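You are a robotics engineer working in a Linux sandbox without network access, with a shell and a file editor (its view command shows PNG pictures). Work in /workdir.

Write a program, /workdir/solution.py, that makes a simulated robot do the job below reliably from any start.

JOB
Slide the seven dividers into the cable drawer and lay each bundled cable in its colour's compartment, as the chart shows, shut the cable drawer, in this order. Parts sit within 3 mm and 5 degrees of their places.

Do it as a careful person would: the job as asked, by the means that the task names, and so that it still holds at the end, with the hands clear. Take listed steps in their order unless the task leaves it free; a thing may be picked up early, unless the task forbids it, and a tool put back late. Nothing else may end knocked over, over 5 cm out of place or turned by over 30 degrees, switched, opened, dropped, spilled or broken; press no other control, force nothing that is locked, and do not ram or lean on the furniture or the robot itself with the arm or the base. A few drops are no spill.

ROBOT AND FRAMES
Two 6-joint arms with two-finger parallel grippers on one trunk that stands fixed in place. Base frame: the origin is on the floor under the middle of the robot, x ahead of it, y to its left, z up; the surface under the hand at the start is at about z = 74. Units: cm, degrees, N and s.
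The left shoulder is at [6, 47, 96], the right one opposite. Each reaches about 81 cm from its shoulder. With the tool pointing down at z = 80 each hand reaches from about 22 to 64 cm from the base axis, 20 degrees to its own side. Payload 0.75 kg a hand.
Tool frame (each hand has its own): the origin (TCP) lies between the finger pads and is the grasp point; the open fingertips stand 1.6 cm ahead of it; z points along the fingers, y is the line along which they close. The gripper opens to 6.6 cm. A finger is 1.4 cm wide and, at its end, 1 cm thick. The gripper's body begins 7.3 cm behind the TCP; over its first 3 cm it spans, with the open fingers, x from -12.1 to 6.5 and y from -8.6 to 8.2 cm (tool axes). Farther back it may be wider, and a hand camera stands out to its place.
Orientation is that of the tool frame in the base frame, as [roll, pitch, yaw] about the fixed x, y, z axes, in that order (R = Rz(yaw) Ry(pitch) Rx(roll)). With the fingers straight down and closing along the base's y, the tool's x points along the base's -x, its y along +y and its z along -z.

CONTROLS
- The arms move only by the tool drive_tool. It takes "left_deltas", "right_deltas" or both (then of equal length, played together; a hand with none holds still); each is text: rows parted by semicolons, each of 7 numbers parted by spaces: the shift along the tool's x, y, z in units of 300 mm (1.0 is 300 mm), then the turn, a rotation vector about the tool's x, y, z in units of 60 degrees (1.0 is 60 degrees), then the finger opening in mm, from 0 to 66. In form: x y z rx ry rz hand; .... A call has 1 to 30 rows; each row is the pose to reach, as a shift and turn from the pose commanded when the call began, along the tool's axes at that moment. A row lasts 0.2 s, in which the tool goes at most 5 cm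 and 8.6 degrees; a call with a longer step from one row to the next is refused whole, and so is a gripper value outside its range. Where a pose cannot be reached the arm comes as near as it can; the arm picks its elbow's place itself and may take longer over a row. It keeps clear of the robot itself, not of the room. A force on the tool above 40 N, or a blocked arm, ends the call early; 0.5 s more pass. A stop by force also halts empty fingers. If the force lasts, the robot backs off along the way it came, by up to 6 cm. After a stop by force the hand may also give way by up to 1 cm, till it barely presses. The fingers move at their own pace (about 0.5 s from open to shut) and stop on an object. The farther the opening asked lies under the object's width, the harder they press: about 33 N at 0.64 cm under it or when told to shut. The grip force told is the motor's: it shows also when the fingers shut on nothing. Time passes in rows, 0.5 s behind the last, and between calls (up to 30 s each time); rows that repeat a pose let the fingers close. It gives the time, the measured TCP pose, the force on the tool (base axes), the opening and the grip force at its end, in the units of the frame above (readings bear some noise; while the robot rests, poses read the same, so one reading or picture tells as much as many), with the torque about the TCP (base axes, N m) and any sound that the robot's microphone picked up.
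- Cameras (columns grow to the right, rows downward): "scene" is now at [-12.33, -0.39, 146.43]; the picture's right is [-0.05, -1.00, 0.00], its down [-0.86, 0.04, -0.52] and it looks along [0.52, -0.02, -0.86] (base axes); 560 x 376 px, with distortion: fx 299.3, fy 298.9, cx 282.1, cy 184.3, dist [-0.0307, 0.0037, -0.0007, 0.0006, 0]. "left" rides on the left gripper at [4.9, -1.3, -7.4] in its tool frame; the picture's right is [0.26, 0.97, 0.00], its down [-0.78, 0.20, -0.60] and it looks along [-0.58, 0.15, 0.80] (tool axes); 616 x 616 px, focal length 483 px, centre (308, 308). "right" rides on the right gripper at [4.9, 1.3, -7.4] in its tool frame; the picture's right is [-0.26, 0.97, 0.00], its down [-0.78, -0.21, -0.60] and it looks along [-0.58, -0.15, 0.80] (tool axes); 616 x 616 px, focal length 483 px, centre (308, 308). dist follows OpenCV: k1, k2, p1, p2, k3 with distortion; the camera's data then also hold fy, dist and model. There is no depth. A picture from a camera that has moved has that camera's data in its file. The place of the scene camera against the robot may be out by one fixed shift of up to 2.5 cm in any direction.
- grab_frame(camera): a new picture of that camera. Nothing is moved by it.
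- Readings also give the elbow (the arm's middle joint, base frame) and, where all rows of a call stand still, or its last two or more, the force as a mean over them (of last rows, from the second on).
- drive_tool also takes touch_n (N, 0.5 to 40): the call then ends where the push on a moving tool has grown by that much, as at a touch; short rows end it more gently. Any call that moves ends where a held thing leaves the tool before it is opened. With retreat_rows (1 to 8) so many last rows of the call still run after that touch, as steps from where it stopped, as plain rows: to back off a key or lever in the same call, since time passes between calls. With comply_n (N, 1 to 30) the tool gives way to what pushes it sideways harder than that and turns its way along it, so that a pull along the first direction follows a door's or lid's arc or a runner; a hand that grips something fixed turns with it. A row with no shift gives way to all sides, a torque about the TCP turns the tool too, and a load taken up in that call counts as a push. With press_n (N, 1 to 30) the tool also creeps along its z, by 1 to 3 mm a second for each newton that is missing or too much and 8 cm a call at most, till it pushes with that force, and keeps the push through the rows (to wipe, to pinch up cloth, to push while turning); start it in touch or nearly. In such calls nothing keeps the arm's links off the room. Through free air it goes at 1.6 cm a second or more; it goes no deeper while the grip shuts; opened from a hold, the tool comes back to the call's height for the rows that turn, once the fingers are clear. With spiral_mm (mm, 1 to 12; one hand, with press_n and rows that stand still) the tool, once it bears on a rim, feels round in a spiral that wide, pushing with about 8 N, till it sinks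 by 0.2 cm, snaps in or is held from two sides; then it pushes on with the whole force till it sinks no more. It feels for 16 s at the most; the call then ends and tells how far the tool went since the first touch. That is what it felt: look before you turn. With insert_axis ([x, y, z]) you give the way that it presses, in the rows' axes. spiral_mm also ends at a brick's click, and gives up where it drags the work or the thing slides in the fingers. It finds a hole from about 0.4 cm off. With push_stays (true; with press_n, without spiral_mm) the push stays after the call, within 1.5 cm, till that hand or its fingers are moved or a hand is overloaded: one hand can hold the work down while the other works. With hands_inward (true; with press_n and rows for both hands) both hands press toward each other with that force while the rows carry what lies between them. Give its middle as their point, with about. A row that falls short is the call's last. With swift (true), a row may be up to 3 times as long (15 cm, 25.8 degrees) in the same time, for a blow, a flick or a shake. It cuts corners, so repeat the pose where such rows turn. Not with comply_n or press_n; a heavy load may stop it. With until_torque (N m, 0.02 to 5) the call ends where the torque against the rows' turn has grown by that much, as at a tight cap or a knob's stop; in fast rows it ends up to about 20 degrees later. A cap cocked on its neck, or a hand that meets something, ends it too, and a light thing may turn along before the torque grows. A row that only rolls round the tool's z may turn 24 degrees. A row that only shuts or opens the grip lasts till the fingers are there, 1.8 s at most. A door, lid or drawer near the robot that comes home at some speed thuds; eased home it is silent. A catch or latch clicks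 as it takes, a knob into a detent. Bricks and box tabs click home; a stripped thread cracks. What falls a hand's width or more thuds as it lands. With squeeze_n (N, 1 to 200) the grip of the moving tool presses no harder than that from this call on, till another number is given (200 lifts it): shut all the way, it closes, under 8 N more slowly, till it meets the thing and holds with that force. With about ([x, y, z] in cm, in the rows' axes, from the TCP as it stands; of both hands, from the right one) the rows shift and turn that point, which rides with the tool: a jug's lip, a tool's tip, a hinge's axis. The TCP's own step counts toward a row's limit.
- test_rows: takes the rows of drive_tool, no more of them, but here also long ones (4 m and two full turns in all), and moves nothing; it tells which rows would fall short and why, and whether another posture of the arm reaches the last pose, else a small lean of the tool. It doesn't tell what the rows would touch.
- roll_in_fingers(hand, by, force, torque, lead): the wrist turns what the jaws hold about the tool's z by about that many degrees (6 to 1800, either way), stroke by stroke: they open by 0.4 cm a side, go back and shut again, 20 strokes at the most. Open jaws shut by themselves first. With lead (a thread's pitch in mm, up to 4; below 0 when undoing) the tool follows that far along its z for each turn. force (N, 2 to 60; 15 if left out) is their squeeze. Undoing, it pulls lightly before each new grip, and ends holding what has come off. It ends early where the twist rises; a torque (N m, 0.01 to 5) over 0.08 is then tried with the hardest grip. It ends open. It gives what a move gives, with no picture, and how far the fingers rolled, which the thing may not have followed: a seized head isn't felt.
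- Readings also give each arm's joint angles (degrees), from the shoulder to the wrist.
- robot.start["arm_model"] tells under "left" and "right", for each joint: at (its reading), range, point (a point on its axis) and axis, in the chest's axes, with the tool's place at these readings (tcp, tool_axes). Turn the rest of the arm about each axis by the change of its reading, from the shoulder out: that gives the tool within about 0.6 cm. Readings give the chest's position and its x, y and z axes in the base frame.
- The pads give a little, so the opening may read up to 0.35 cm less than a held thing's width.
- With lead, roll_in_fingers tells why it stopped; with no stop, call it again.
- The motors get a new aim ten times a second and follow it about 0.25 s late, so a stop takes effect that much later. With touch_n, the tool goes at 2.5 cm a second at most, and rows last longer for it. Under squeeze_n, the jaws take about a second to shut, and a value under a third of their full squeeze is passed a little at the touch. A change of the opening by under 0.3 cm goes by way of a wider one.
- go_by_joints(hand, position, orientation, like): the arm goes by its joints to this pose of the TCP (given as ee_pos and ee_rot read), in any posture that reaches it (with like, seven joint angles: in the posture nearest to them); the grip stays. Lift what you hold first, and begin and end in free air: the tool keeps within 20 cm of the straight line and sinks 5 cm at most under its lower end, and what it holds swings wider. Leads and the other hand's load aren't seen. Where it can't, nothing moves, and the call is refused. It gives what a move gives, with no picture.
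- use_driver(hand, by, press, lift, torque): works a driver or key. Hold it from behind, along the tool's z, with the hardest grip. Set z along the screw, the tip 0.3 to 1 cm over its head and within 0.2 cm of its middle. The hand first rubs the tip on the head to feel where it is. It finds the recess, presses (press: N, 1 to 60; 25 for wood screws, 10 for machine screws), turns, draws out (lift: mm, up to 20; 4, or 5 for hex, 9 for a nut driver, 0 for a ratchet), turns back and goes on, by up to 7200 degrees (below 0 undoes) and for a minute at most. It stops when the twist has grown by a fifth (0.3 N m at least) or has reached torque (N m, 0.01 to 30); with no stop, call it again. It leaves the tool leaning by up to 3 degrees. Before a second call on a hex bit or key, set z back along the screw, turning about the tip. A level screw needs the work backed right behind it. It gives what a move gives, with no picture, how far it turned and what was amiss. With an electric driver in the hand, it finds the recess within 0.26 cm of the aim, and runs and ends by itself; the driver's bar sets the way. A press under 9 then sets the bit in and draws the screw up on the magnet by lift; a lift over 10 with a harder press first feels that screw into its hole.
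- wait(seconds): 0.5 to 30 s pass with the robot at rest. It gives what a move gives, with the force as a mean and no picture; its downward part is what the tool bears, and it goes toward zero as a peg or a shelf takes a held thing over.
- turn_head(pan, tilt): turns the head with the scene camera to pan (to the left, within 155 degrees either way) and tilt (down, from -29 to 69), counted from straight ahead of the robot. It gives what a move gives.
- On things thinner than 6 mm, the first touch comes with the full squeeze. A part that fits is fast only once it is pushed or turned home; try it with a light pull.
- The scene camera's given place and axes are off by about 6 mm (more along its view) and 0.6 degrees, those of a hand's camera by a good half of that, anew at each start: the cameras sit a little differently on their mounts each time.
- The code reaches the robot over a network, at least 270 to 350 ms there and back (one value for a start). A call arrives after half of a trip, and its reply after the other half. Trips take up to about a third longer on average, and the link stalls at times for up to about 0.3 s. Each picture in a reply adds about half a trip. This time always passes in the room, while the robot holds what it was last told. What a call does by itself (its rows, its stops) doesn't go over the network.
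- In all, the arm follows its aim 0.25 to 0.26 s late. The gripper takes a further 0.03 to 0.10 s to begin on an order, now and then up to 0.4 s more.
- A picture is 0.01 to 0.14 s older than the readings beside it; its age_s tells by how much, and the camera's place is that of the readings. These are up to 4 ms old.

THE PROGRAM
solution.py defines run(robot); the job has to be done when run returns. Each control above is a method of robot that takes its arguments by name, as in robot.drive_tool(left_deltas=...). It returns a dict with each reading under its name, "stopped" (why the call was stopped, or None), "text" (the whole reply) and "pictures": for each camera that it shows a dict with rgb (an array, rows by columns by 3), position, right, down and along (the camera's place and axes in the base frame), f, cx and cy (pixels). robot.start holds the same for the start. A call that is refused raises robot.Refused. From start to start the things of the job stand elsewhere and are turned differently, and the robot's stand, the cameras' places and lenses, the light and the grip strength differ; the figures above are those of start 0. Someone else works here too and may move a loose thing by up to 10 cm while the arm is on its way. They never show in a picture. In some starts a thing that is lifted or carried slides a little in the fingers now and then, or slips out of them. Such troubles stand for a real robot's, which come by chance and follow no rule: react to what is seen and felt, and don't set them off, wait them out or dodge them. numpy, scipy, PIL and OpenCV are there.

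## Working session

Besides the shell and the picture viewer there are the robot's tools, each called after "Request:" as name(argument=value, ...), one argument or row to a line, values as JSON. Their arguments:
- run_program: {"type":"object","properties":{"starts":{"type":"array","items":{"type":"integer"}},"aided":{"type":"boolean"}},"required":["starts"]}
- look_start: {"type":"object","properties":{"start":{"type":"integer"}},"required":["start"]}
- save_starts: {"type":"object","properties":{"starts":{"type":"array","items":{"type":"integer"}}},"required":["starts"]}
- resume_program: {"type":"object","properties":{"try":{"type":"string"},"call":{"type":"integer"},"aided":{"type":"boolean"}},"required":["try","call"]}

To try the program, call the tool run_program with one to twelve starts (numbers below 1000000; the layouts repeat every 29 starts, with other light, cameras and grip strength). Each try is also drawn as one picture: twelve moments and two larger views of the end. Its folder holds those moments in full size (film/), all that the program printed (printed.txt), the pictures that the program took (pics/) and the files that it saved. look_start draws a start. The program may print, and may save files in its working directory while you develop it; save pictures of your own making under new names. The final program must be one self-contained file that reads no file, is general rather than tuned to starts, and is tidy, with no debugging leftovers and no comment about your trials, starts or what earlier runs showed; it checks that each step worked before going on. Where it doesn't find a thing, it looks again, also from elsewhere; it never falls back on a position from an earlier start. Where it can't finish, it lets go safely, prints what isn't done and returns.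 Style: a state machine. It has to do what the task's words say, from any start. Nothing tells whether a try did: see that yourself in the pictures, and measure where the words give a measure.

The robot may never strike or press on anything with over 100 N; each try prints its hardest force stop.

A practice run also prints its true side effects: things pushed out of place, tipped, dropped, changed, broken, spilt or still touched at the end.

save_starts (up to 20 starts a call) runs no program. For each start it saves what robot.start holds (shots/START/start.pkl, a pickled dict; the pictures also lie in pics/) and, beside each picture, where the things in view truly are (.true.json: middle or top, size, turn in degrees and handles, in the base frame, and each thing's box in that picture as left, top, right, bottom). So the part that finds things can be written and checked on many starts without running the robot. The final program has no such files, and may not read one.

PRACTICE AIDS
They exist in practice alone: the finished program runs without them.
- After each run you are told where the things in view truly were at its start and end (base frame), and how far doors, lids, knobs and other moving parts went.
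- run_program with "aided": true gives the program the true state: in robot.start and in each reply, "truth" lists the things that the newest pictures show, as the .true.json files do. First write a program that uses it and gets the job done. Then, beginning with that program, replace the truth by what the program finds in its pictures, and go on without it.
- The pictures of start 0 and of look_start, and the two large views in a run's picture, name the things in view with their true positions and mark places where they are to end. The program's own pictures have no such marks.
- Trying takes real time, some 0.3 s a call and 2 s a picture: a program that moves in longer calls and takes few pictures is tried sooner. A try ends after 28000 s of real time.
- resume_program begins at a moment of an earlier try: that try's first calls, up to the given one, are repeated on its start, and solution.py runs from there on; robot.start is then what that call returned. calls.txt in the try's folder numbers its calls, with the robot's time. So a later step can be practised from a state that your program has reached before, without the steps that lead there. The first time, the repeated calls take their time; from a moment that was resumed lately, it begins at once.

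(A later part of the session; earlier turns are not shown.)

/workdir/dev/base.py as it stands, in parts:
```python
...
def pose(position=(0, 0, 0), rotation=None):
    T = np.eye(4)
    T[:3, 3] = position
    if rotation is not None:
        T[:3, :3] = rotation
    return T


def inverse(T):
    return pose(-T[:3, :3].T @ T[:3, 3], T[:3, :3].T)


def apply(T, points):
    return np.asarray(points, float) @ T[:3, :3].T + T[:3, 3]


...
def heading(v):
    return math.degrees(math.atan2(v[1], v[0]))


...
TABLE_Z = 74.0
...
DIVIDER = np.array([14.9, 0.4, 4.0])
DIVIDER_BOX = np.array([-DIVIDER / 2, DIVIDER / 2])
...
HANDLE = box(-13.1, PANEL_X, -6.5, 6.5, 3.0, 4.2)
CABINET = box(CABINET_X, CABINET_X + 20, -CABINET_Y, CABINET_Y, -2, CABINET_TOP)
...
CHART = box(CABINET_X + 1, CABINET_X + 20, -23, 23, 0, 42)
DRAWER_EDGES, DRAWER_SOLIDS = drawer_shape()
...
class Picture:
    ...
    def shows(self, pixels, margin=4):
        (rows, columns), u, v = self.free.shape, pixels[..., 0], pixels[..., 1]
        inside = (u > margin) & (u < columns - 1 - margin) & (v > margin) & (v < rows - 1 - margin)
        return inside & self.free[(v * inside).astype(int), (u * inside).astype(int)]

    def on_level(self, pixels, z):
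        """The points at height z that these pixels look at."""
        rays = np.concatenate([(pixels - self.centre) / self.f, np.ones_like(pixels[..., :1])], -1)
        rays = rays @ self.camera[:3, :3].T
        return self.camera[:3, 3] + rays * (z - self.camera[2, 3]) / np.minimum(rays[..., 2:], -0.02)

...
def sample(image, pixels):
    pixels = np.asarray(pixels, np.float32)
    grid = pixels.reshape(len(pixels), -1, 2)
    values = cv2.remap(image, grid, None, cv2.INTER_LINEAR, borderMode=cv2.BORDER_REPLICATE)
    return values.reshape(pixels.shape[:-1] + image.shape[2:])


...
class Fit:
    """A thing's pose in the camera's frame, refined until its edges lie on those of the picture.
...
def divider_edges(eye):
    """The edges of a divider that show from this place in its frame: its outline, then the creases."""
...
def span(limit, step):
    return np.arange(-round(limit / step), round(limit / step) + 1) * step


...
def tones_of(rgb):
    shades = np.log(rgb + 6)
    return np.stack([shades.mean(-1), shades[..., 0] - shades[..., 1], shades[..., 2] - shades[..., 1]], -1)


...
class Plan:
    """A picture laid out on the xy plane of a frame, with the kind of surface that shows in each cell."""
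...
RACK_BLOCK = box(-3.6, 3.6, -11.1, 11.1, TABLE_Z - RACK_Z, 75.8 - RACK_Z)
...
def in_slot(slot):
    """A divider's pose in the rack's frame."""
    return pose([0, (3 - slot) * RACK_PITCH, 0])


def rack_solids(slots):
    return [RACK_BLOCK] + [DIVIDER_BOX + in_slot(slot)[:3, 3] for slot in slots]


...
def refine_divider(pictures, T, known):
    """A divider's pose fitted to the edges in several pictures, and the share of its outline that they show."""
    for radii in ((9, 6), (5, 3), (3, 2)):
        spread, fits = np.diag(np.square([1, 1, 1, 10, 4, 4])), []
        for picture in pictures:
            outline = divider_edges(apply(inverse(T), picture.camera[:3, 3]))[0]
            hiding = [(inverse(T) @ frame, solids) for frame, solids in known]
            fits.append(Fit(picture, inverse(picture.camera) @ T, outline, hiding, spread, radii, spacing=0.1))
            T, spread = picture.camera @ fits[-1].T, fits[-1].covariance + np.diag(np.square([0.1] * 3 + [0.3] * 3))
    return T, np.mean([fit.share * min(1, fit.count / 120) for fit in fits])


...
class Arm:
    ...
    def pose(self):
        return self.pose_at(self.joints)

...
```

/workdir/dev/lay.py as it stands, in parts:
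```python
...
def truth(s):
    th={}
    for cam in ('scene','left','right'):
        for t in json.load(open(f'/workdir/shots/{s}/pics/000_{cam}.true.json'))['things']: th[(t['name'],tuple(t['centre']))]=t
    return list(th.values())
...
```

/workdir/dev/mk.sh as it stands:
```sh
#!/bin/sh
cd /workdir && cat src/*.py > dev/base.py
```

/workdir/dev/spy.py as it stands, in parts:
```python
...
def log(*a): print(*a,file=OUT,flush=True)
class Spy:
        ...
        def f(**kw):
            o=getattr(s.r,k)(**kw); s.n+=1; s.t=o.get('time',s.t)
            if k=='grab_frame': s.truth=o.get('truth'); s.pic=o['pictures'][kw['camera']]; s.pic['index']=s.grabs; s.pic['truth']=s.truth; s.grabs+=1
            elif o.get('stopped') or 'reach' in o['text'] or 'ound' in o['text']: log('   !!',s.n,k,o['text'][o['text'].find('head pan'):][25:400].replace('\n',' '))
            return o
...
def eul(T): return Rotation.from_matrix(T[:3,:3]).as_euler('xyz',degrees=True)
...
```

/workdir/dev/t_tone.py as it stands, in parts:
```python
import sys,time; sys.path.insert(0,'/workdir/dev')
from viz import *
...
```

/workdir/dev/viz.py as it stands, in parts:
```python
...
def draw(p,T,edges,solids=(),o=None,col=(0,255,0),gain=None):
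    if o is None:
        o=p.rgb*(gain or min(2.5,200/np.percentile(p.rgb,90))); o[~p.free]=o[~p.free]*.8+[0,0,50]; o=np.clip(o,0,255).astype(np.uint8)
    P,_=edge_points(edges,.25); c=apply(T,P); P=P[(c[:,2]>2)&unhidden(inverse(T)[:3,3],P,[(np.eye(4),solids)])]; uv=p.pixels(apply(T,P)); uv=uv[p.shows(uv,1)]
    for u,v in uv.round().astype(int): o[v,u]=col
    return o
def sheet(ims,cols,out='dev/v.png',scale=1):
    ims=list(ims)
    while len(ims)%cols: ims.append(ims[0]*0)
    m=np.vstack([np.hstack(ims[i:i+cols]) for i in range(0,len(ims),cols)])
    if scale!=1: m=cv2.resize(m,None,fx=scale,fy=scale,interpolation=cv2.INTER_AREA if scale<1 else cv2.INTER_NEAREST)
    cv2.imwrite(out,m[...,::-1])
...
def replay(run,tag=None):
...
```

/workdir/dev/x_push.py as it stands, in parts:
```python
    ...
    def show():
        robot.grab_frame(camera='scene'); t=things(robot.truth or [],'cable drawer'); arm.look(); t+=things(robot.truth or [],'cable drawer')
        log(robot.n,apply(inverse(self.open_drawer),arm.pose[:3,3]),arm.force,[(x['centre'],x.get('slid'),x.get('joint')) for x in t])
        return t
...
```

Request:
run_program(
  starts=[8,11,13,20,24,25],
  aided=true,
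)

```text
start 8: the program ran to its end; ended at 220 s after 97 calls; force stops 0; side effects: none; picture: runs/024_start8/film.png
truly, at the start (base frame, cm): divider middle [36.3, -20.0, 76.6], turned -97.0 degrees; divider middle [36.0, -23.1, 76.6], turned -97.0 degrees; divider middle [35.6, -26.1, 76.6], turned -97.0 degrees; divider middle [35.2, -29.2, 76.6], turned -97.0 degrees; divider middle [34.8, -32.3, 76.6], turned -97.0 degrees; divider middle [34.5, -35.4, 76.6], turned -97.0 degrees; divider middle [34.1, -38.5, 76.6], turned -97.0 degrees; bundled cable middle [29.9, 13.0, 75.1], turned -131.0 degrees; bundled cable middle [32.0, -10.3, 75.1], turned 28.0 degrees; bundled cable middle [31.0, 49.3, 75.1], turned -6.0 degrees; bundled cable middle [34.0, 2.4, 75.1], turned -1.0 degrees; bundled cable middle [41.9, 15.5, 75.1], turned 137.0 degrees; bundled cable middle [32.6, 31.3, 75.1], turned -5.0 degrees; bundled cable middle [49.8, 38.3, 75.1], turned -113.0 degrees; bundled cable middle [39.4, 25.0, 75.1], turned -2.0 degrees; cable drawer middle [53.4, 3.5, 77.1], slid to 17.0 (shut 0.0, open 17.0)
truly, at the end (base frame, cm): divider middle [32.7, -5.2, 74.2], turned 110.0 degrees; divider middle [36.5, -21.3, 76.0], turned -93.0 degrees; divider middle [37.1, -27.8, 76.8], turned -97.0 degrees; divider middle [35.2, -29.4, 76.6], turned -97.0 degrees; divider middle [34.8, -32.3, 76.6], turned -97.0 degrees; divider middle [34.5, -35.4, 76.6], turned -97.0 degrees; divider middle [34.1, -38.4, 76.6], turned -97.0 degrees; bundled cable middle [29.9, 13.0, 75.1], turned -131.0 degrees; bundled cable middle [32.0, -10.5, 75.1], turned 25.0 degrees; bundled cable middle [31.0, 49.3, 75.1], turned -6.0 degrees; bundled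 cable middle [34.0, 2.4, 75.1], turned -1.0 degrees; bundled cable middle [41.9, 15.5, 75.1], turned 137.0 degrees; bundled cable middle [32.6, 31.3, 75.1], turned -5.0 degrees; bundled cable middle [49.8, 38.3, 75.1], turned -113.0 degrees; bundled cable middle [39.4, 25.0, 75.1], turned -2.0 degrees; cable drawer middle [53.4, 3.5, 77.1], slid to 17.0 (shut 0.0, open 17.0)
truly, parts that move: cable drawer slides from 0 (shut) to 170 (open) mm: 170 at the start, 170 to 170 on the way, 170 at the end
Not done: the divider of groove 1, the divider of groove 2, the divider of groove 3, the divider of groove 4, the divider of groove 5, the divider of groove 6, the divider of groove 7, the white cable, the grey cable, the black cable, the blue cable, the green cable, the yellow cable, the pink cable, the red cable, shutting the drawer

start 11: the program ran to its end; ended at 197 s after 78 calls; force stops 0; side effects: divider is still touched; picture: runs/024_start11/film.png
truly, at the start (base frame, cm): divider middle [36.1, -10.2, 76.6], turned -78.0 degrees; divider middle [36.8, -13.2, 76.6], turned -78.0 degrees; divider middle [37.4, -16.2, 76.6], turned -78.0 degrees; divider middle [38.1, -19.3, 76.6], turned -78.0 degrees; divider middle [38.7, -22.3, 76.6], turned -78.0 degrees; divider middle [39.4, -25.3, 76.6], turned -78.0 degrees; divider middle [40.0, -28.4, 76.6], turned -78.0 degrees; bundled cable middle [28.6, 18.7, 75.1], turned -68.0 degrees; bundled cable middle [40.8, -2.9, 75.1], turned -176.0 degrees; bundled cable middle [46.4, 44.2, 75.1], turned -76.0 degrees; bundled cable middle [35.6, 5.4, 75.1], turned -136.0 degrees; bundled cable middle [43.6, 53.9, 75.1], turned 16.0 degrees; bundled cable middle [30.4, 32.3,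 75.1], turned -18.0 degrees; bundled cable middle [38.9, 16.2, 75.1], turned -148.0 degrees; bundled cable middle [34.8, 46.6, 75.1], turned 176.0 degrees; cable drawer middle [53.4, 13.5, 77.1], slid to 17.0 (shut 0.0, open 17.0)
truly, at the end (base frame, cm): divider middle [34.3, -1.2, 74.2], turned 143.0 degrees; divider middle [51.6, -3.8, 79.6], turned -180.0 degrees; divider middle [37.5, -16.4, 81.6], turned -78.0 degrees; divider middle [38.1, -19.4, 76.6], turned -78.0 degrees; divider middle [38.8, -22.4, 76.6], turned -78.0 degrees; divider middle [39.4, -25.4, 76.6], turned -78.0 degrees; divider middle [40.1, -28.5, 76.6], turned -78.0 degrees; bundled cable middle [28.6, 18.7, 75.1], turned -68.0 degrees; bundled cable middle [41.0, -3.4, 75.1], turned -169.0 degrees; bundled cable middle [46.4, 44.2, 75.1], turned -76.0 degrees; bundled cable middle [34.8, 5.9, 75.1], turned -131.0 degrees; bundled cable middle [43.6, 53.9, 75.1], turned 16.0 degrees; bundled cable middle [30.4, 32.3, 75.1], turned -18.0 degrees; bundled cable middle [38.9, 16.2, 75.1], turned -148.0 degrees; bundled cable middle [34.8, 46.6, 75.1], turned 176.0 degrees; cable drawer middle [53.4, 13.5, 77.1], slid to 17.0 (shut 0.0, open 17.0)
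truly, parts that move: cable drawer slides from 0 (shut) to 170 (open) mm: 170 at the start, 170 to 170 on the way, 170 at the end
choose: the right arm cannot get there
give_up: there is no room to put anything down
Not done: the divider of groove 1, the divider of groove 2, the divider of groove 3, the divider of groove 4, the divider of groove 5, the divider of groove 6, the divider of groove 7, the white cable, the grey cable, the black cable, the blue cable, the green cable, the yellow cable, the pink cable, the red cable, shutting the drawer

start 13: the program ran to its end; ended at 139 s after 54 calls; force stops 0; side effects: none; picture: runs/024_start13/film.png
truly, at the start (base frame, cm): divider middle [42.4, -36.9, 76.6], turned -85.0 degrees; divider middle [42.7, -40.0, 76.6], turned -85.0 degrees; divider middle [43.0, -43.1, 76.6], turned -85.0 degrees; divider middle [43.3, -46.1, 76.6], turned -85.0 degrees; divider middle [43.6, -49.2, 76.6], turned -85.0 degrees; divider middle [43.8, -52.3, 76.6], turned -85.0 degrees; divider middle [44.1, -55.4, 76.6], turned -85.0 degrees; bundled cable middle [41.5, -6.9, 75.1], turned -60.0 degrees; bundled cable middle [42.5, -28.8, 75.1], turned -21.0 degrees; bundled cable middle [41.8, 35.6, 75.1], turned -169.0 degrees; bundled cable middle [34.8, -19.0, 75.1], turned -8.0 degrees; bundled cable middle [30.1, 7.2, 75.1], turned 82.0 degrees; bundled cable middle [51.2, 26.1, 75.1], turned -22.0 degrees; bundled cable middle [36.9, 5.4, 75.1], turned -80.0 degrees; bundled cable middle [47.5, 10.4, 75.1], turned 101.0 degrees; cable drawer middle [58.4, -11.5, 77.1], slid to 17.0 (shut 0.0, open 17.0)
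truly, at the end (base frame, cm): divider middle [42.9, -34.1, 75.3], turned 95.0 degrees; divider middle [42.7, -40.0, 76.6], turned -85.0 degrees; divider middle [43.0, -43.1, 76.6], turned -85.0 degrees; divider middle [43.3, -46.2, 76.6], turned -85.0 degrees; divider middle [43.6, -49.3, 76.6], turned -85.0 degrees; divider middle [43.8, -52.3, 76.6], turned -85.0 degrees; divider middle [44.1, -55.4, 76.6], turned -85.0 degrees; bundled cable middle [41.5, -6.9, 75.1], turned -60.0 degrees; bundled cable middle [42.5, -28.8, 75.1], turned -21.0 degrees; bundled cable middle [41.8, 35.6, 75.1], turned -169.0 degrees; bundled cable middle [34.8, -19.0, 75.1], turned -8.0 degrees; bundled cable middle [30.1, 7.2, 75.1], turned 82.0 degrees; bundled cable middle [51.2, 26.1, 75.1], turned -22.0 degrees; bundled cable middle [36.9, 5.4, 75.1], turned -80.0 degrees; bundled cable middle [47.5, 10.4, 75.1], turned 101.0 degrees; cable drawer middle [58.4, -11.5, 77.1], slid to 17.0 (shut 0.0, open 17.0)
truly, parts that move: cable drawer slides from 0 (shut) to 170 (open) mm: 170 at the start, 170 to 170 on the way, 170 at the end
choose: the rack is not where it was
Not done: the divider of groove 1, the divider of groove 2, the divider of groove 3, the divider of groove 4, the divider of groove 5, the divider of groove 6, the divider of groove 7, the white cable, the grey cable, the black cable, the blue cable, the green cable, the yellow cable, the pink cable, the red cable, shutting the drawer

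start 20: the program ran to its end; ended at 211 s after 96 calls; force stops 0; side effects: none; picture: runs/024_start20/film.png
truly, at the start (base frame, cm): divider middle [36.9, -15.2, 76.6], turned -95.0 degrees; divider middle [36.7, -18.2, 76.6], turned -95.0 degrees; divider middle [36.4, -21.3, 76.6], turned -95.0 degrees; divider middle [36.1, -24.4, 76.6], turned -95.0 degrees; divider middle [35.8, -27.5, 76.6], turned -95.0 degrees; divider middle [35.6, -30.6, 76.6], turned -95.0 degrees; divider middle [35.3, -33.7, 76.6], turned -95.0 degrees; bundled cable middle [31.2, 9.2, 75.1], turned 170.0 degrees; bundled cable middle [38.8, -2.7, 75.1], turned 168.0 degrees; bundled cable middle [45.3, 41.8, 75.1], turned 137.0 degrees; bundled cable middle [33.5, 3.7, 75.1], turned -180.0 degrees; bundled cable middle [40.4, 21.9, 75.1], turned -13.0 degrees; bundled cable middle [32.6, 40.6, 75.1], turned -68.0 degrees; bundled cable middle [28.4, 20.5, 75.1], turned -99.0 degrees; bundled cable middle [37.9, 30.0, 75.1], turned -26.0 degrees; cable drawer middle [53.4, 8.5, 77.1], slid to 17.0 (shut 0.0, open 17.0)
truly, at the end (base frame, cm): divider middle [38.8, -11.5, 74.2], turned -86.0 degrees; divider middle [37.4, -10.7, 75.5], turned -95.0 degrees; divider middle [36.6, -22.1, 77.8], turned -95.0 degrees; divider middle [36.1, -24.6, 76.6], turned -95.0 degrees; divider middle [35.8, -27.6, 76.6], turned -95.0 degrees; divider middle [35.5, -30.7, 76.6], turned -95.0 degrees; divider middle [35.3, -33.8, 76.6], turned -95.0 degrees; bundled cable middle [31.2, 9.2, 75.1], turned 170.0 degrees; bundled cable middle [38.8, -2.7, 75.1], turned 168.0 degrees; bundled cable middle [45.3, 41.8, 75.1], turned 137.0 degrees; bundled cable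 middle [33.5, 3.7, 75.1], turned -180.0 degrees; bundled cable middle [40.4, 21.9, 75.1], turned -13.0 degrees; bundled cable middle [32.6, 40.6, 75.1], turned -68.0 degrees; bundled cable middle [28.4, 20.5, 75.1], turned -99.0 degrees; bundled cable middle [37.9, 30.0, 75.1], turned -26.0 degrees; cable drawer middle [53.8, 8.5, 77.1], slid to 16.61 (shut 0.0, open 17.0)
truly, parts that move: cable drawer slides from 0 (shut) to 170 (open) mm: 170 at the start, 166.1 to 170 on the way, 166.1 at the end
Not done: the divider of groove 1, the divider of groove 2, the divider of groove 3, the divider of groove 4, the divider of groove 5, the divider of groove 6, the divider of groove 7, the white cable, the grey cable, the black cable, the blue cable, the green cable, the yellow cable, the pink cable, the red cable, shutting the drawer

start 24: the program ran to its end; ended at 148 s after 56 calls; force stops 0; side effects: none; picture: runs/024_start24/film.png
truly, at the start (base frame, cm): divider middle [40.5, -14.4, 76.6], turned -74.0 degrees; divider middle [41.4, -17.4, 76.6], turned -74.0 degrees; divider middle [42.2, -20.4, 76.6], turned -74.0 degrees; divider middle [43.1, -23.3, 76.6], turned -74.0 degrees; divider middle [44.0, -26.3, 76.6], turned -74.0 degrees; divider middle [44.9, -29.3, 76.6], turned -74.0 degrees; divider middle [45.7, -32.2, 76.6], turned -74.0 degrees; bundled cable middle [39.4, 10.4, 75.1], turned -170.0 degrees; bundled cable middle [38.5, -5.7, 75.1], turned -173.0 degrees; bundled cable middle [43.6, 34.3, 75.1], turned 25.0 degrees; bundled cable middle [39.7, 0.6, 75.1], turned 176.0 degrees; bundled cable middle [37.5, 21.5, 75.1], turned 19.0 degrees; bundled cable middle [55.2, 41.5, 75.1], turned -139.0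 degrees; bundled cable middle [49.5, -5.0, 75.1], turned -87.0 degrees; bundled cable middle [47.8, 19.4, 75.1], turned -88.0 degrees; cable drawer middle [58.4, 8.5, 77.1], slid to 17.0 (shut 0.0, open 17.0)
truly, at the end (base frame, cm): divider middle [39.4, -16.3, 76.8], turned -73.0 degrees; divider middle [41.4, -17.6, 76.6], turned -73.0 degrees; divider middle [42.2, -20.4, 76.6], turned -73.0 degrees; divider middle [43.1, -23.4, 76.6], turned -73.0 degrees; divider middle [44.0, -26.3, 76.6], turned -73.0 degrees; divider middle [44.9, -29.3, 76.6], turned -73.0 degrees; divider middle [45.8, -32.3, 76.6], turned -73.0 degrees; bundled cable middle [39.4, 10.4, 75.1], turned -170.0 degrees; bundled cable middle [38.5, -5.7, 75.1], turned -173.0 degrees; bundled cable middle [43.6, 34.3, 75.1], turned 25.0 degrees; bundled cable middle [39.7, 0.6, 75.1], turned 176.0 degrees; bundled cable middle [37.5, 21.5, 75.1], turned 19.0 degrees; bundled cable middle [55.2, 41.5, 75.1], turned -139.0 degrees; bundled cable middle [49.5, -5.0, 75.1], turned -87.0 degrees; bundled cable middle [47.8, 19.4, 75.1], turned -88.0 degrees; cable drawer middle [58.4, 8.5, 77.1], slid to 17.0 (shut 0.0, open 17.0)
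truly, parts that move: cable drawer slides from 0 (shut) to 170 (open) mm: 170 at the start, 170 to 170 on the way, 170 at the end
choose: no divider is where it was expected
Not done: the divider of groove 1, the divider of groove 2, the divider of groove 3, the divider of groove 4, the divider of groove 5, the divider of groove 6, the divider of groove 7, the white cable, the grey cable, the black cable, the blue cable, the green cable, the yellow cable, the pink cable, the red cable, shutting the drawer

start 25: the program ran to its end; ended at 243 s after 99 calls; force stops 0; side effects: divider is still touched; picture: runs/024_start25/film.png
truly, at the start (base frame, cm): divider middle [35.4, -29.4, 76.6], turned -81.0 degrees; divider middle [35.9, -32.5, 76.6], turned -81.0 degrees; divider middle [36.4, -35.5, 76.6], turned -81.0 degrees; divider middle [36.8, -38.6, 76.6], turned -81.0 degrees; divider middle [37.3, -41.7, 76.6], turned -81.0 degrees; divider middle [37.8, -44.7, 76.6], turned -81.0 degrees; divider middle [38.2, -47.8, 76.6], turned -81.0 degrees; bundled cable middle [33.8, -6.9, 75.1], turned 27.0 degrees; bundled cable middle [38.3, -22.1, 75.1], turned 20.0 degrees; bundled cable middle [47.8, 27.2, 75.1], turned -175.0 degrees; bundled cable middle [33.8, -13.9, 75.1], turned -177.0 degrees; bundled cable middle [42.3, 34.2, 75.1], turned 5.0 degrees; bundled cable middle [27.1, 33.1, 75.1], turned -104.0 degrees; bundled cable middle [29.0, 11.7, 75.1], turned -134.0 degrees; bundled cable middle [40.7, 10.9, 75.1], turned 32.0 degrees; cable drawer middle [53.4, -6.5, 77.1], slid to 17.0 (shut 0.0, open 17.0)
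truly, at the end (base frame, cm): divider middle [10.1, 8.2, 83.5], turned 39.0 degrees; divider middle [36.5, -31.2, 77.8], turned -80.0 degrees; divider middle [55.9, -14.2, 76.0], turned -32.0 degrees; divider middle [36.9, -38.7, 76.6], turned -81.0 degrees; divider middle [37.3, -41.8, 76.6], turned -81.0 degrees; divider middle [37.8, -44.9, 76.6], turned -81.0 degrees; divider middle [38.3, -47.9, 76.6], turned -81.0 degrees; bundled cable middle [33.8, -6.9, 75.1], turned 27.0 degrees; bundled cable middle [38.3, -22.1, 75.1], turned 20.0 degrees; bundled cable middle [47.8, 27.2, 75.1], turned -175.0 degrees; bundled cable middle [33.8, -13.9, 75.1], turned -177.0 degrees; bundled cable middle [42.3, 34.2, 75.1], turned 5.0 degrees; bundled cable middle [27.1, 33.1, 75.1], turned -104.0 degrees; bundled cable middle [29.0, 11.7, 75.1], turned -134.0 degrees; bundled cable middle [40.7, 10.9, 75.1], turned 32.0 degrees; cable drawer middle [53.4, -6.5, 77.1], slid to 17.0 (shut 0.0, open 17.0)
truly, parts that move: cable drawer slides from 0 (shut) to 170 (open) mm: 170 at the start, 170 to 170 on the way, 170 at the end
Not done: the divider of groove 1, the divider of groove 2, the divider of groove 3, the divider of groove 4, the divider of groove 5, the divider of groove 6, the divider of groove 7, the white cable, the grey cable, the black cable, the blue cable, the green cable, the yellow cable, the pink cable, the red cable, shutting the drawer
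```

```bash
cd /workdir; grep -h DROP runs/024_*/log.txt | cut -c1-40; cat > dev/t_dv.py <<'EOF'
import sys; sys.path.insert(0,'/workdir/dev')
from viz import *
ims=[]
for r in sys.argv[1:]:
    for t,a,k in replay(r,'drop'):
        P=a[0]; ims+=[np.clip(p.rgb,0,255).astype(np.uint8) for p in P]+[np.zeros((616,616,3),np.uint8)]*(3-len(P))
sheet(ims,6,'dev/v.png',.45)
EOF
python3 dev/t_dv.py 024_start{8,11,13,20,24,25}
```

```text
DROP [43.78  4.18 90.88] 3 [([34.3, -1.2
DROP [52.5  -0.19 90.5 ] 2 [([34.3, -1.2
DROP [ 41.22 -36.3   82.63] 3 [([42.9, -
DROP [ 40.11 -16.77  82.82] 3 [([38.7, -
DROP [ 40.63 -15.47  87.01] 3 [([38.8, -
DROP [ 37.76 -23.44  82.26] 3 [([38.8, -
DROP [ 40.64 -14.12  83.  ] 3 [([39.5, -
DROP [12.63  8.55 99.31] 3 [([10.1, 8.2,
DROP [ 36.57 -30.79  83.15] 3 [([10.1, 8
DROP [48.91 -2.87 88.97] 3 [([10.1, 8.2,
DROP [29.71 -7.01 96.3 ] 3 [([32.7, -5.2
DROP [ 33.32 -23.97  82.32] 3 [([32.7, -
DROP [ 34.23 -29.49  82.84] 3 [([32.7, -
```

View /workdir/dev/v.png

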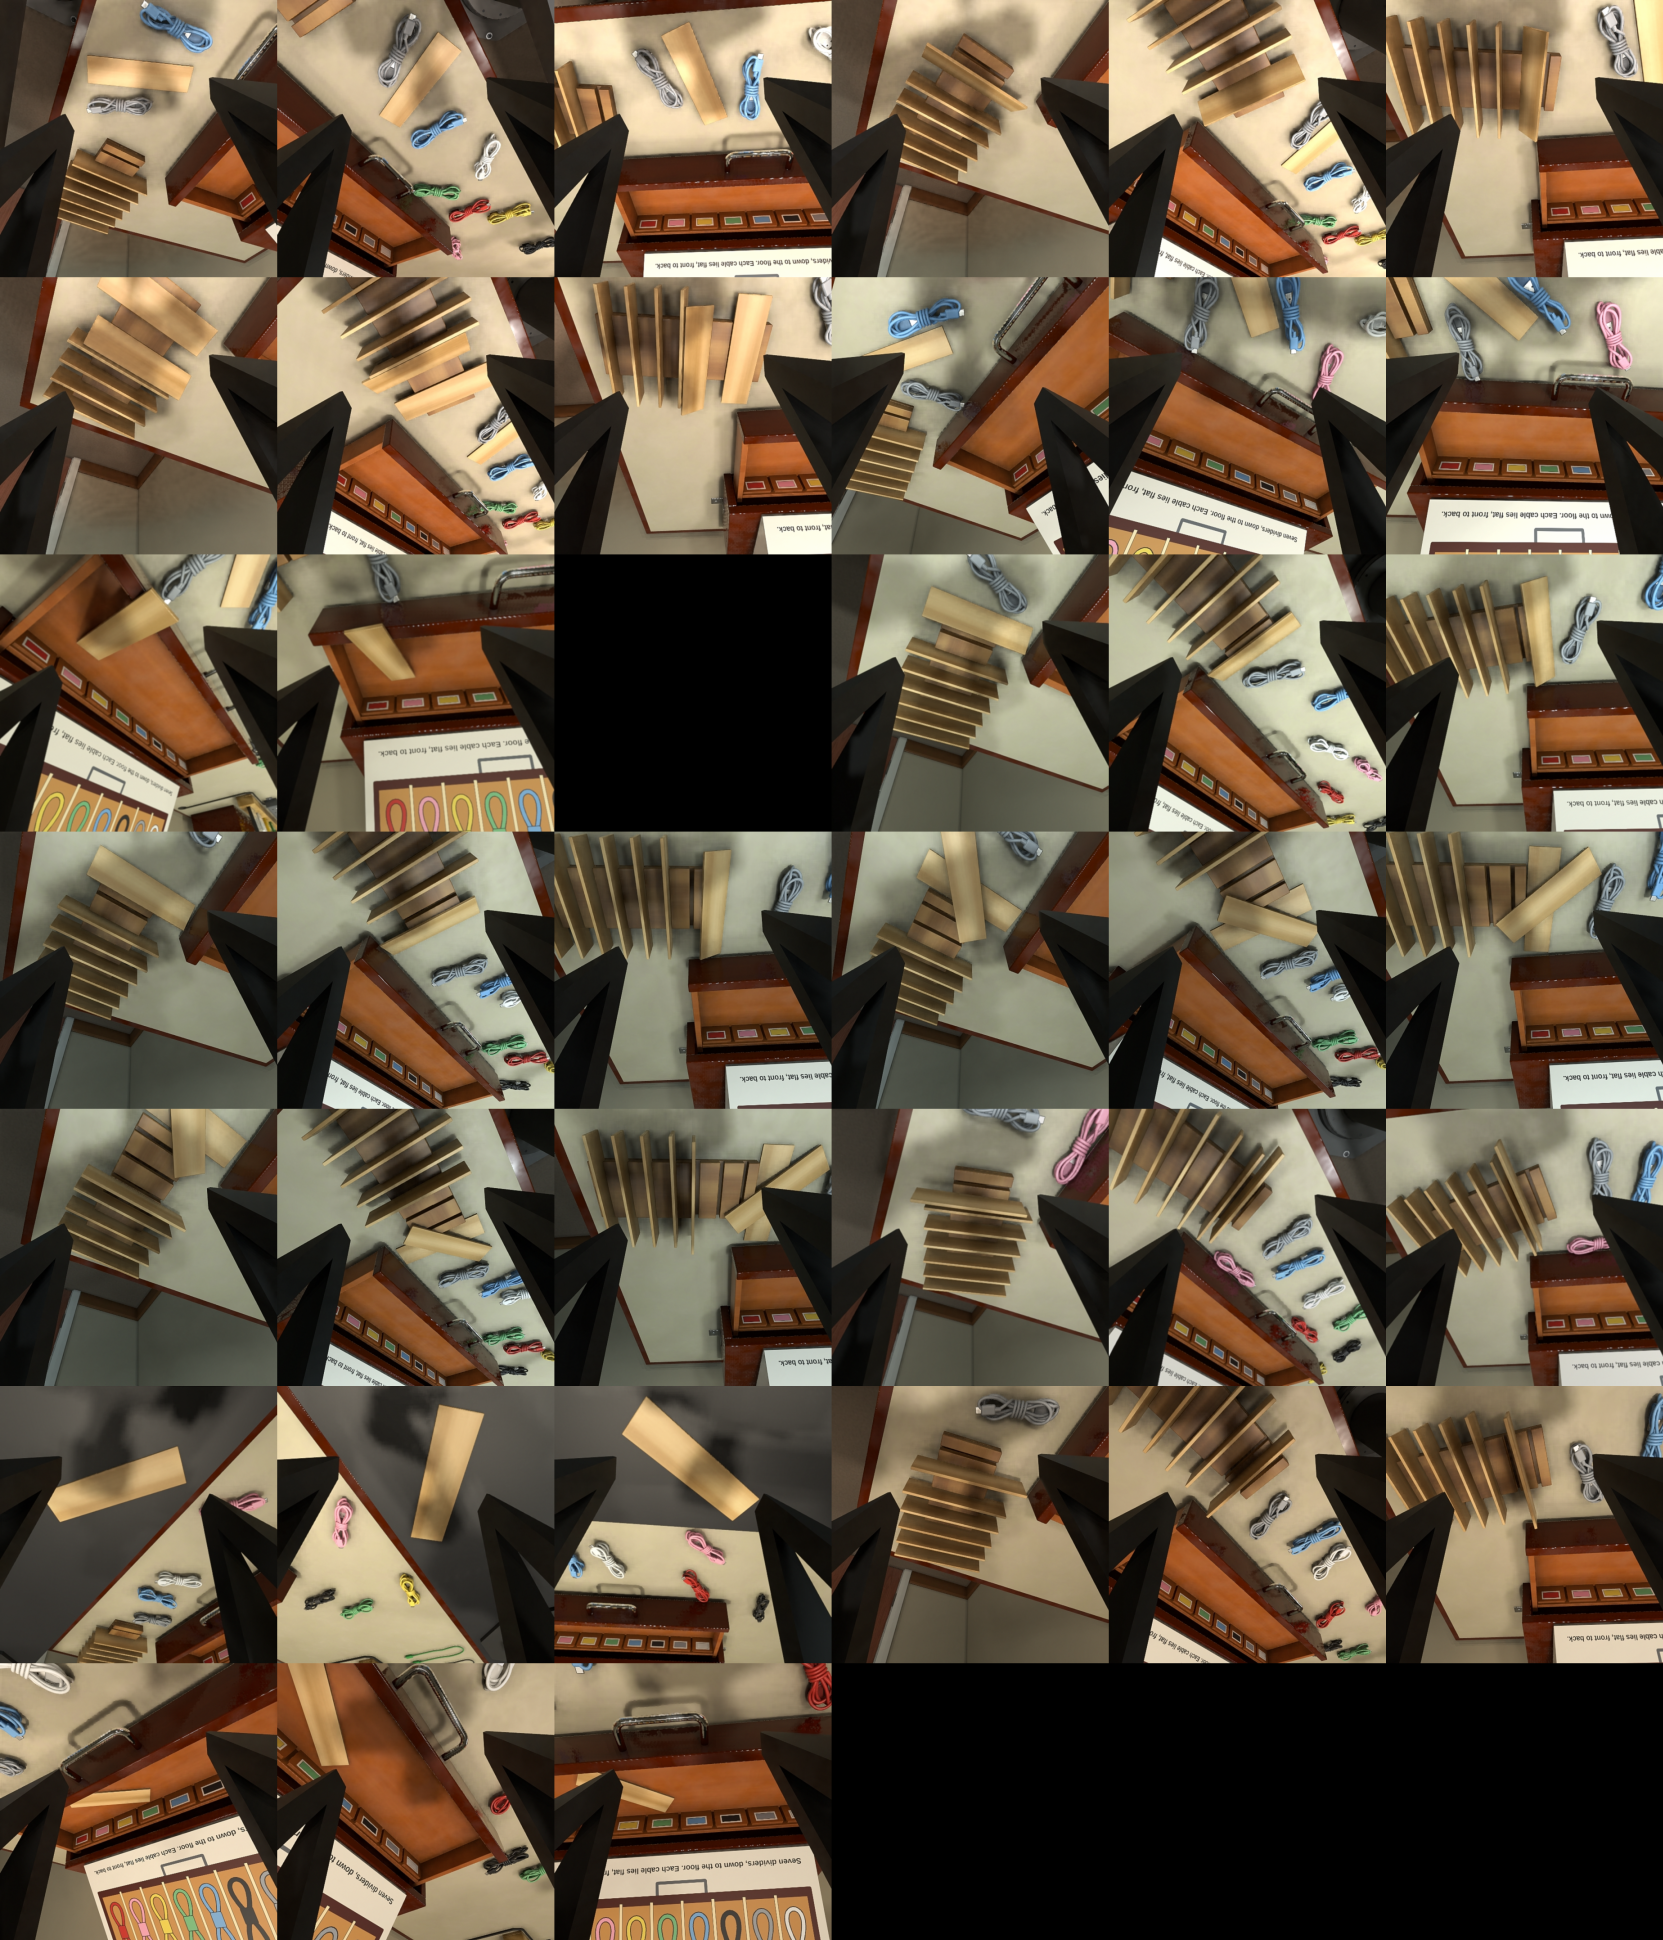

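```bash
cd /workdir; cat > dev/t_dv2.py <<'EOF'
import sys; sys.path.insert(0,'/workdir/dev')
from viz import *
ims=[]
for r,n,v in (('8',1,1),('8',2,2),('20',2,1),('24',0,1),('25',1,2),('11',1,0)):
    a=[a for t,a,k in replay('024_start'+r,'drop')][n]; p=a[0][v]
    tt=Plan(p,pose([*a[2][:2,3],74]),25,40,.5).table_tone; tn=tones_of(cv2.GaussianBlur(p.rgb,(0,0),1))-tt; print(tt)
    cm=lambda x,lo,hi: cv2.applyColorMap(np.clip((x-lo)/(hi-lo)*255,0,255).astype(np.uint8),cv2.COLORMAP_TURBO)[...,::-1]
    ims.append(np.vstack([cm(tn[...,0],-1.2,.6),cm(tn[...,1],-.1,.5),cm(-tn[...,2],-.1,.5)]))
sheet(ims,6,'dev/v.png',.45)
EOF
python3 dev/t_dv2.py
```

```text
[ 5.4   0.1  -0.19]
[ 5.23  0.09 -0.2 ]
[ 5.03 -0.02 -0.14]
[ 5.19  0.02 -0.14]
[ 5.08  0.11 -0.24]
[ 5.1   0.05 -0.16]
```

View /workdir/dev/v.png

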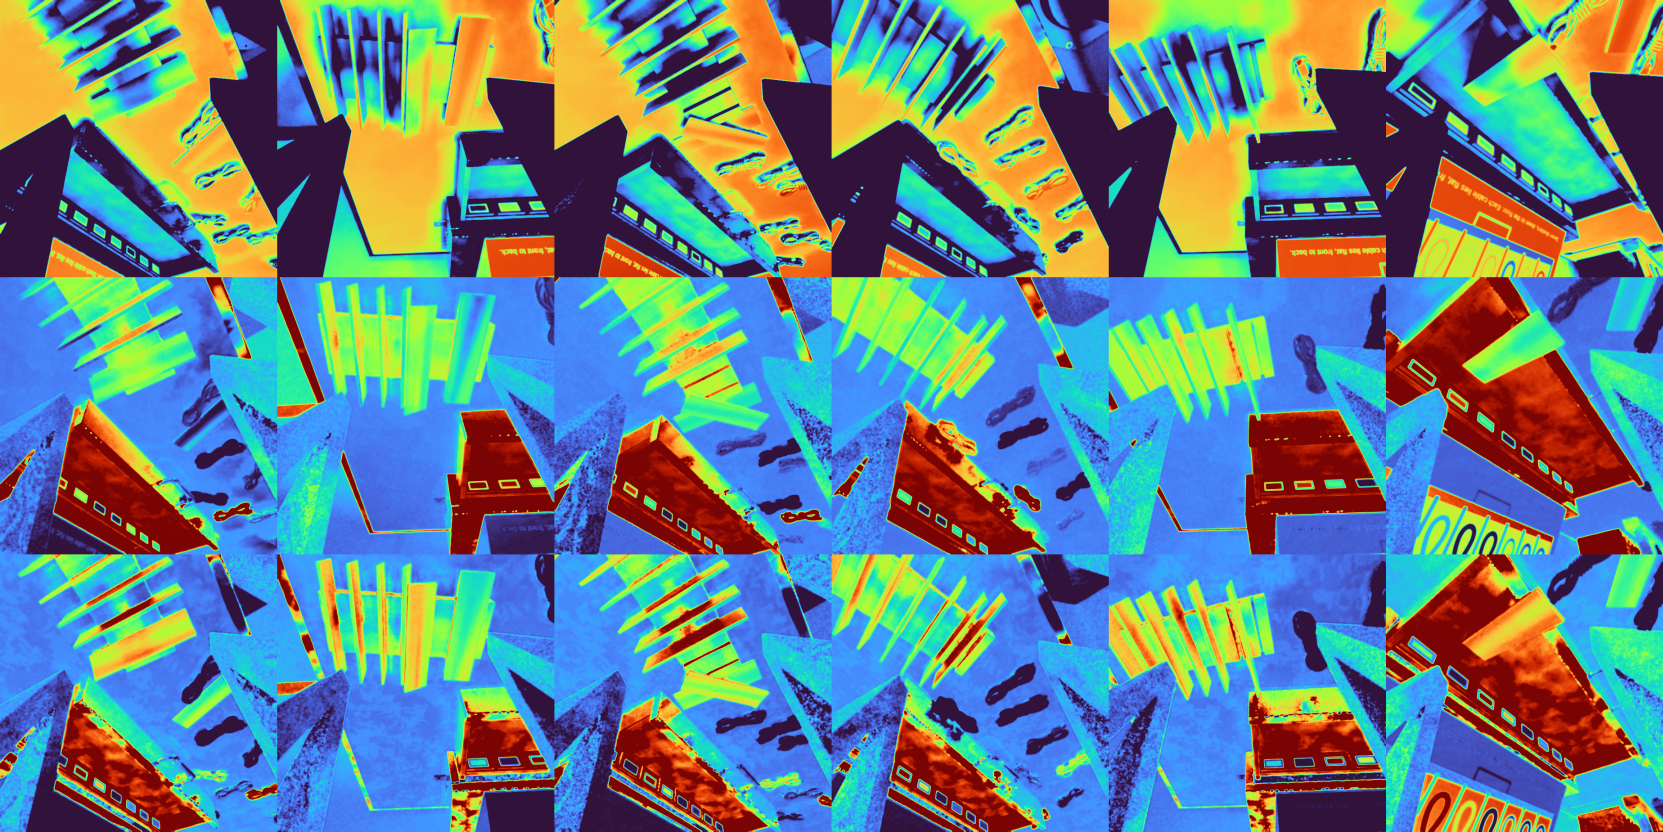

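```bash
cd /workdir; cat > src/f_zzz_stray.py <<'EOF'
# ------------------------------------------------------------------ dividers that lie any way round

DIVIDER_FACE = np.float32([[x, 0, z] for x in span(7, 1) for z in span(1.6, 0.8)])
DIVIDER_RIDGE = np.float32([[x, 0, 0] for x in span(7, 0.7)])


def depths_to(picture, known):
    """For each pixel, how deep in the picture it meets one of the known things: (pose, boxes)."""
    pixels = np.dstack(np.meshgrid(*map(np.arange, picture.free.shape[::-1])))[::2, ::2]
    rays = np.dstack([(pixels - picture.centre) / picture.f, np.ones(pixels.shape[:2])]) @ picture.camera[:3, :3].T
    depths = np.full(pixels.shape[:2], 500, np.float32)
    for T, solids in known:
        eye, steps = apply(inverse(T), picture.camera[:3, 3]), 1 / (rays @ T[:3, :3] + 1e-9)
        for low, high in solids:
            a, b = (low - eye) * steps, (high - eye) * steps
            enter = np.minimum(a, b).max(2)
            depths = np.where((enter > 0) & (enter < np.maximum(a, b).min(2)), np.minimum(depths, enter), depths)
    return cv2.resize(depths.astype(np.float32), picture.free.shape[::-1], interpolation=cv2.INTER_NEAREST)


class Evidence:
    """What a picture says about a stray divider, given the things that are known and those of them that are wooden."""

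    def __init__(self, picture, near, known, wooden):
        table = Plan(picture, pose(near), 25, 40, 0.5).table_tone
        _, red, blue = np.moveaxis(tones_of(cv2.GaussianBlur(picture.rgb, (0, 0), 0.8)) - table, 2, 0)
        woody = (-blue > np.maximum(0.13, red + 0.02)) & (red < 0.36) & (-blue < 0.42 + red)
        self.picture, self.depths = picture, depths_to(picture, known)
        explained = depths_to(picture, wooden) < self.depths + 0.1
        explained = cv2.dilate((explained & (self.depths < 500)).astype(np.uint8), np.ones((1 + 2 * int(0.006 * picture.f),) * 2)) > 0
        self.unexplained = woody & ~explained & picture.free
        self.worth = np.where(woody, np.where(explained, 0.1, 1), np.where(red > 0.1, -0.6, -1)) * picture.free
        self.worth[[0, -1]] = self.worth[:, [0, -1]] = 0
        self.worth = cv2.GaussianBlur(self.worth.astype(np.float32), (0, 0), 0.003 * picture.f)

    def rate(self, poses):
        """For each pose, the area of the divider that the picture bears out, less the area that it contradicts."""
        seen = np.float32(inverse(self.picture.camera)) @ poses
        axes, middles = seen[:, :3, :3].transpose(0, 2, 1), seen[:, None, :3, 3]
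        facing = -(axes * middles).sum(2) / np.linalg.norm(middles, axis=2)
        rating = 0
        for points, axis in ((DIVIDER_FACE, 1), (DIVIDER_RIDGE, 2)):
            side = (np.sign(facing[:, axis]) * np.float32(DIVIDER[axis] / 2))[:, None, None] * axes[:, None, axis]
            points = points @ axes + middles + side
            pixels = self.picture.pixels(points)
            shown = points[..., 2] < sample(self.depths, pixels) + 0.3
            rating = rating + np.abs(facing[:, axis]) * DIVIDER.prod() / DIVIDER[axis] * (sample(self.worth, pixels) * shown).mean(1)
        return rating


def search_pose(rate, tried, random):
    """The best rated pose that evolves from these rows of x, y, z, yaw, pitch and roll."""
    for spread in (1, 1, 0.8, 0.6, 0.4, 0.3, 0.2, 0.1, 0.1, 0):
        poses = np.tile(np.eye(4, dtype=np.float32), (len(tried), 1, 1))
        poses[:, :3, :3], poses[:, :3, 3] = Rotation.from_euler('ZYX', tried[:, 3:], degrees=True).as_matrix(), tried[:, :3]
        best = np.argsort(-rate(poses))[:int(15 + 100 * spread)]
        parents = tried[random.choice(best, 1200)]
        tried = np.r_[tried[best], parents + spread * random.normal(0, [0.8, 0.8, 0.6, 5, 4, 12], parents.shape)]
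    return poses[best[0]].astype(float)


def first_tries(views, near, reach, yaw, random):
    """Rows for `search_pose`, placed where the pictures show wood that nothing known accounts for."""
    places = [near + random.uniform(-1, 1, (500, 3)) * [reach, reach, 3]]
    for view in views:
        pixels = np.argwhere(view.unexplained)[:, ::-1]
        if len(pixels):
            heights = near[2] + random.uniform(-2, 5, (6000, 1))
            places.append(view.picture.on_level(random.choice(pixels, len(heights)).astype(float), heights))
    places = np.concatenate(places)
    places = random.choice(places[np.abs(places - near).max(1) < reach], 6000)
    turns = random.normal(0, [8, 8, 1000], places.shape) if yaw is not None else random.normal(0, [1000, 12, 1000], places.shape)
    return np.c_[places, turns + [yaw or 0, 0, 0]]


def refine_divider(pictures, T, known):
    """A divider's pose fitted to the edges in several pictures, and the share of its outline that they show."""
    for radii in ((6,), (4,), (3, 2)):
        spread, fits = np.diag(np.square([0.3, 0.2, 0.2, 3, 1.5, 1.5])), []
        for picture in pictures:
            outline = divider_edges(apply(inverse(T), picture.camera[:3, 3]))[0]
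            hiding = [(inverse(T) @ frame, solids) for frame, solids in known]
            fits.append(Fit(picture, inverse(picture.camera) @ T, outline, hiding, spread, radii, spacing=0.1))
            T, spread = picture.camera @ fits[-1].T, fits[-1].covariance + np.diag(np.square([0.1] * 3 + [0.3] * 3))
    return T, np.mean([fit.share * min(1, fit.count / 120) for fit in fits])


def find_stray_divider(pictures, near, reach, yaw, known, wooden):
    """The pose of a divider within reach of this point, beside the known things, and how well it shows."""
    views, random = [Evidence(picture, near, known, wooden) for picture in pictures], np.random.default_rng(0)

    def rate(poses):
        lowest = poses[:, 2, 3] - np.abs(poses[:, 2, :3]) @ np.float32(DIVIDER / 2)
        return sum(view.rate(poses) for view in views) / len(views) - 20 * np.maximum(0, TABLE_Z - 0.1 - lowest)

    found = []
    for prior in (None, yaw, None, yaw):
        rough = search_pose(rate, first_tries(views, near, reach, prior, random), random)
        T, share = refine_divider(pictures, rough, known)
        found.append((T, share, rate(np.float32([T]))[0]))
        log('     guess', rough[:3, 3], eul(rough), rate(np.float32([rough])), '->', T[:3, 3], eul(T), round(share, 2), round(found[-1][2], 1))  #dbg
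    return max(found, key=lambda f: f[1] * f[2])
EOF
sh dev/mk.sh; cat > dev/t_st.py <<'EOF'
import sys,time; sys.path.insert(0,'/workdir/dev')
from viz import *
base.eul=lambda T: Rotation.from_matrix(T[:3,:3]).as_euler('xyz',degrees=True).round()
base.log=print if 'v' in sys.argv[1] else (lambda *a:0)
def cases():
    for r in ('8','11','13','20','24','25'):
        old=[]
        for n,(t,a,k) in enumerate(replay('024_start'+r,'drop')):
            pics,head,lost,R,slots,D,TT=a; tr=[x for x in head.truth if x['name']=='divider'] if isinstance(head.truth,list) else [x for x in head.truth['things'] if x['name']=='divider']
            C=[apply(inverse(TT),x['centre']) for x in tr]; C=[c for c in C if min([np.linalg.norm(c-(R@in_slot(s))[:3,3]) for s in slots])>.7]
            yield f'{r}/{n}',pics,lost,R,slots,D,C,old
ims=[]
for i,(name,pics,lost,R,slots,D,C,old) in enumerate(cases()):
    if len(sys.argv)>2 and name.split('/')[0] not in sys.argv[2:]: continue
    t0=time.time(); wooden=[(R,rack_solids(slots)[1:]),(D,[CHART])]+[(T,[DIVIDER_BOX]) for T in old]; known=wooden+[(R,[RACK_BLOCK]),(D,DRAWER_SOLIDS+[HANDLE,CABINET])]
    near=np.r_[lost[:2,3],76]
    if near[0]<18: near[2]=85
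    T,s,a=find_stray_divider(pics,near,16,heading(lost[:3,0]),known,wooden); old.append(T)
    e=min((c-T[:3,3] for c in C),key=np.linalg.norm); print(name,T[:3,3],base.eul(T),'share %.2f area %.1f'%(s,a),'err',e,round(time.time()-t0),flush=True)
    for p in pics+pics[:3-len(pics)]:
        ev=Evidence(p,near,known,wooden); o=np.clip(p.rgb,0,255); 
        if 'e' in sys.argv[1]: o=np.clip(o*.4+np.dstack([ev.worth*0,np.maximum(ev.worth,0)*150,np.maximum(-ev.worth,0)*80]),0,255)
        ims.append(draw(p,inverse(p.camera)@T,divider_edges(apply(inverse(T),p.camera[:3,3]))[0],o=o.astype(np.uint8),col=(255,0,0)))
sheet(ims,6,'dev/v.png',.45)
EOF
python3 dev/t_st.py e
```

```text
8/0 [29.92 -6.34 74.26] [94.  0. 20.] share 0.92 area 26.2 err [ 0.06 -0.01 -0.06] 4
8/1 [ 33.47 -22.95  77.89] [128.   1.  -6.] share 0.39 area 34.2 err [ 0.18 -0.11 -0.79] 4
8/2 [ 34.32 -28.99  77.  ] [57.  0. -7.] share 0.89 area 36.5 err [ 0.02  0.02 -0.2 ] 4
11/0 [35.56 -1.41 74.44] [-86.  -1.  54.] share 1.00 area 13.6 err [ 0.14 -0.09 -0.24] 4
11/1 [52.95 -3.89 79.71] [-85.  28.  11.] share 0.98 area 28.4 err [ 0.05 -0.14 -0.11] 3
13/0 [ 41.54 -33.93  74.99] [ -52.    1. -175.] share 0.93 area 38.0 err [-0.05  0.    0.31] 4
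20/0 [ 39.89 -13.66  75.2 ] [-126.   -0.   -5.] share 0.90 area 43.1 err [-0.04 -0.2   0.  ] 4
20/1 [ 38.63 -12.15  75.58] [-98.  -8. -56.] share 0.86 area 32.4 err [-0.09 -0.11 -0.08] 4
20/2 [ 37.9  -23.59  77.02] [180.   0.  -5.] share 0.90 area 12.2 err [-0.12 -0.08  0.78] 4
24/0 [ 40.76 -14.48  77.72] [   0.    0. -163.] share 0.94 area 13.0 err [-0.05 -0.06  0.08] 4
25/0 [ 9.94  8.57 83.79] [  88.    1. -126.] share 0.84 area 20.2 err [ 0.04 -0.37 -0.29] 4
25/1 [ 36.25 -30.82  78.07] [-1.  0.  8.] share 0.70 area 15.3 err [ 0.16 -0.26 -0.27] 5
25/2 [ 55.84 -14.24  76.24] [94. -1. 59.] share 0.82 area 33.2 err [-0.05  0.07 -0.24] 5
```

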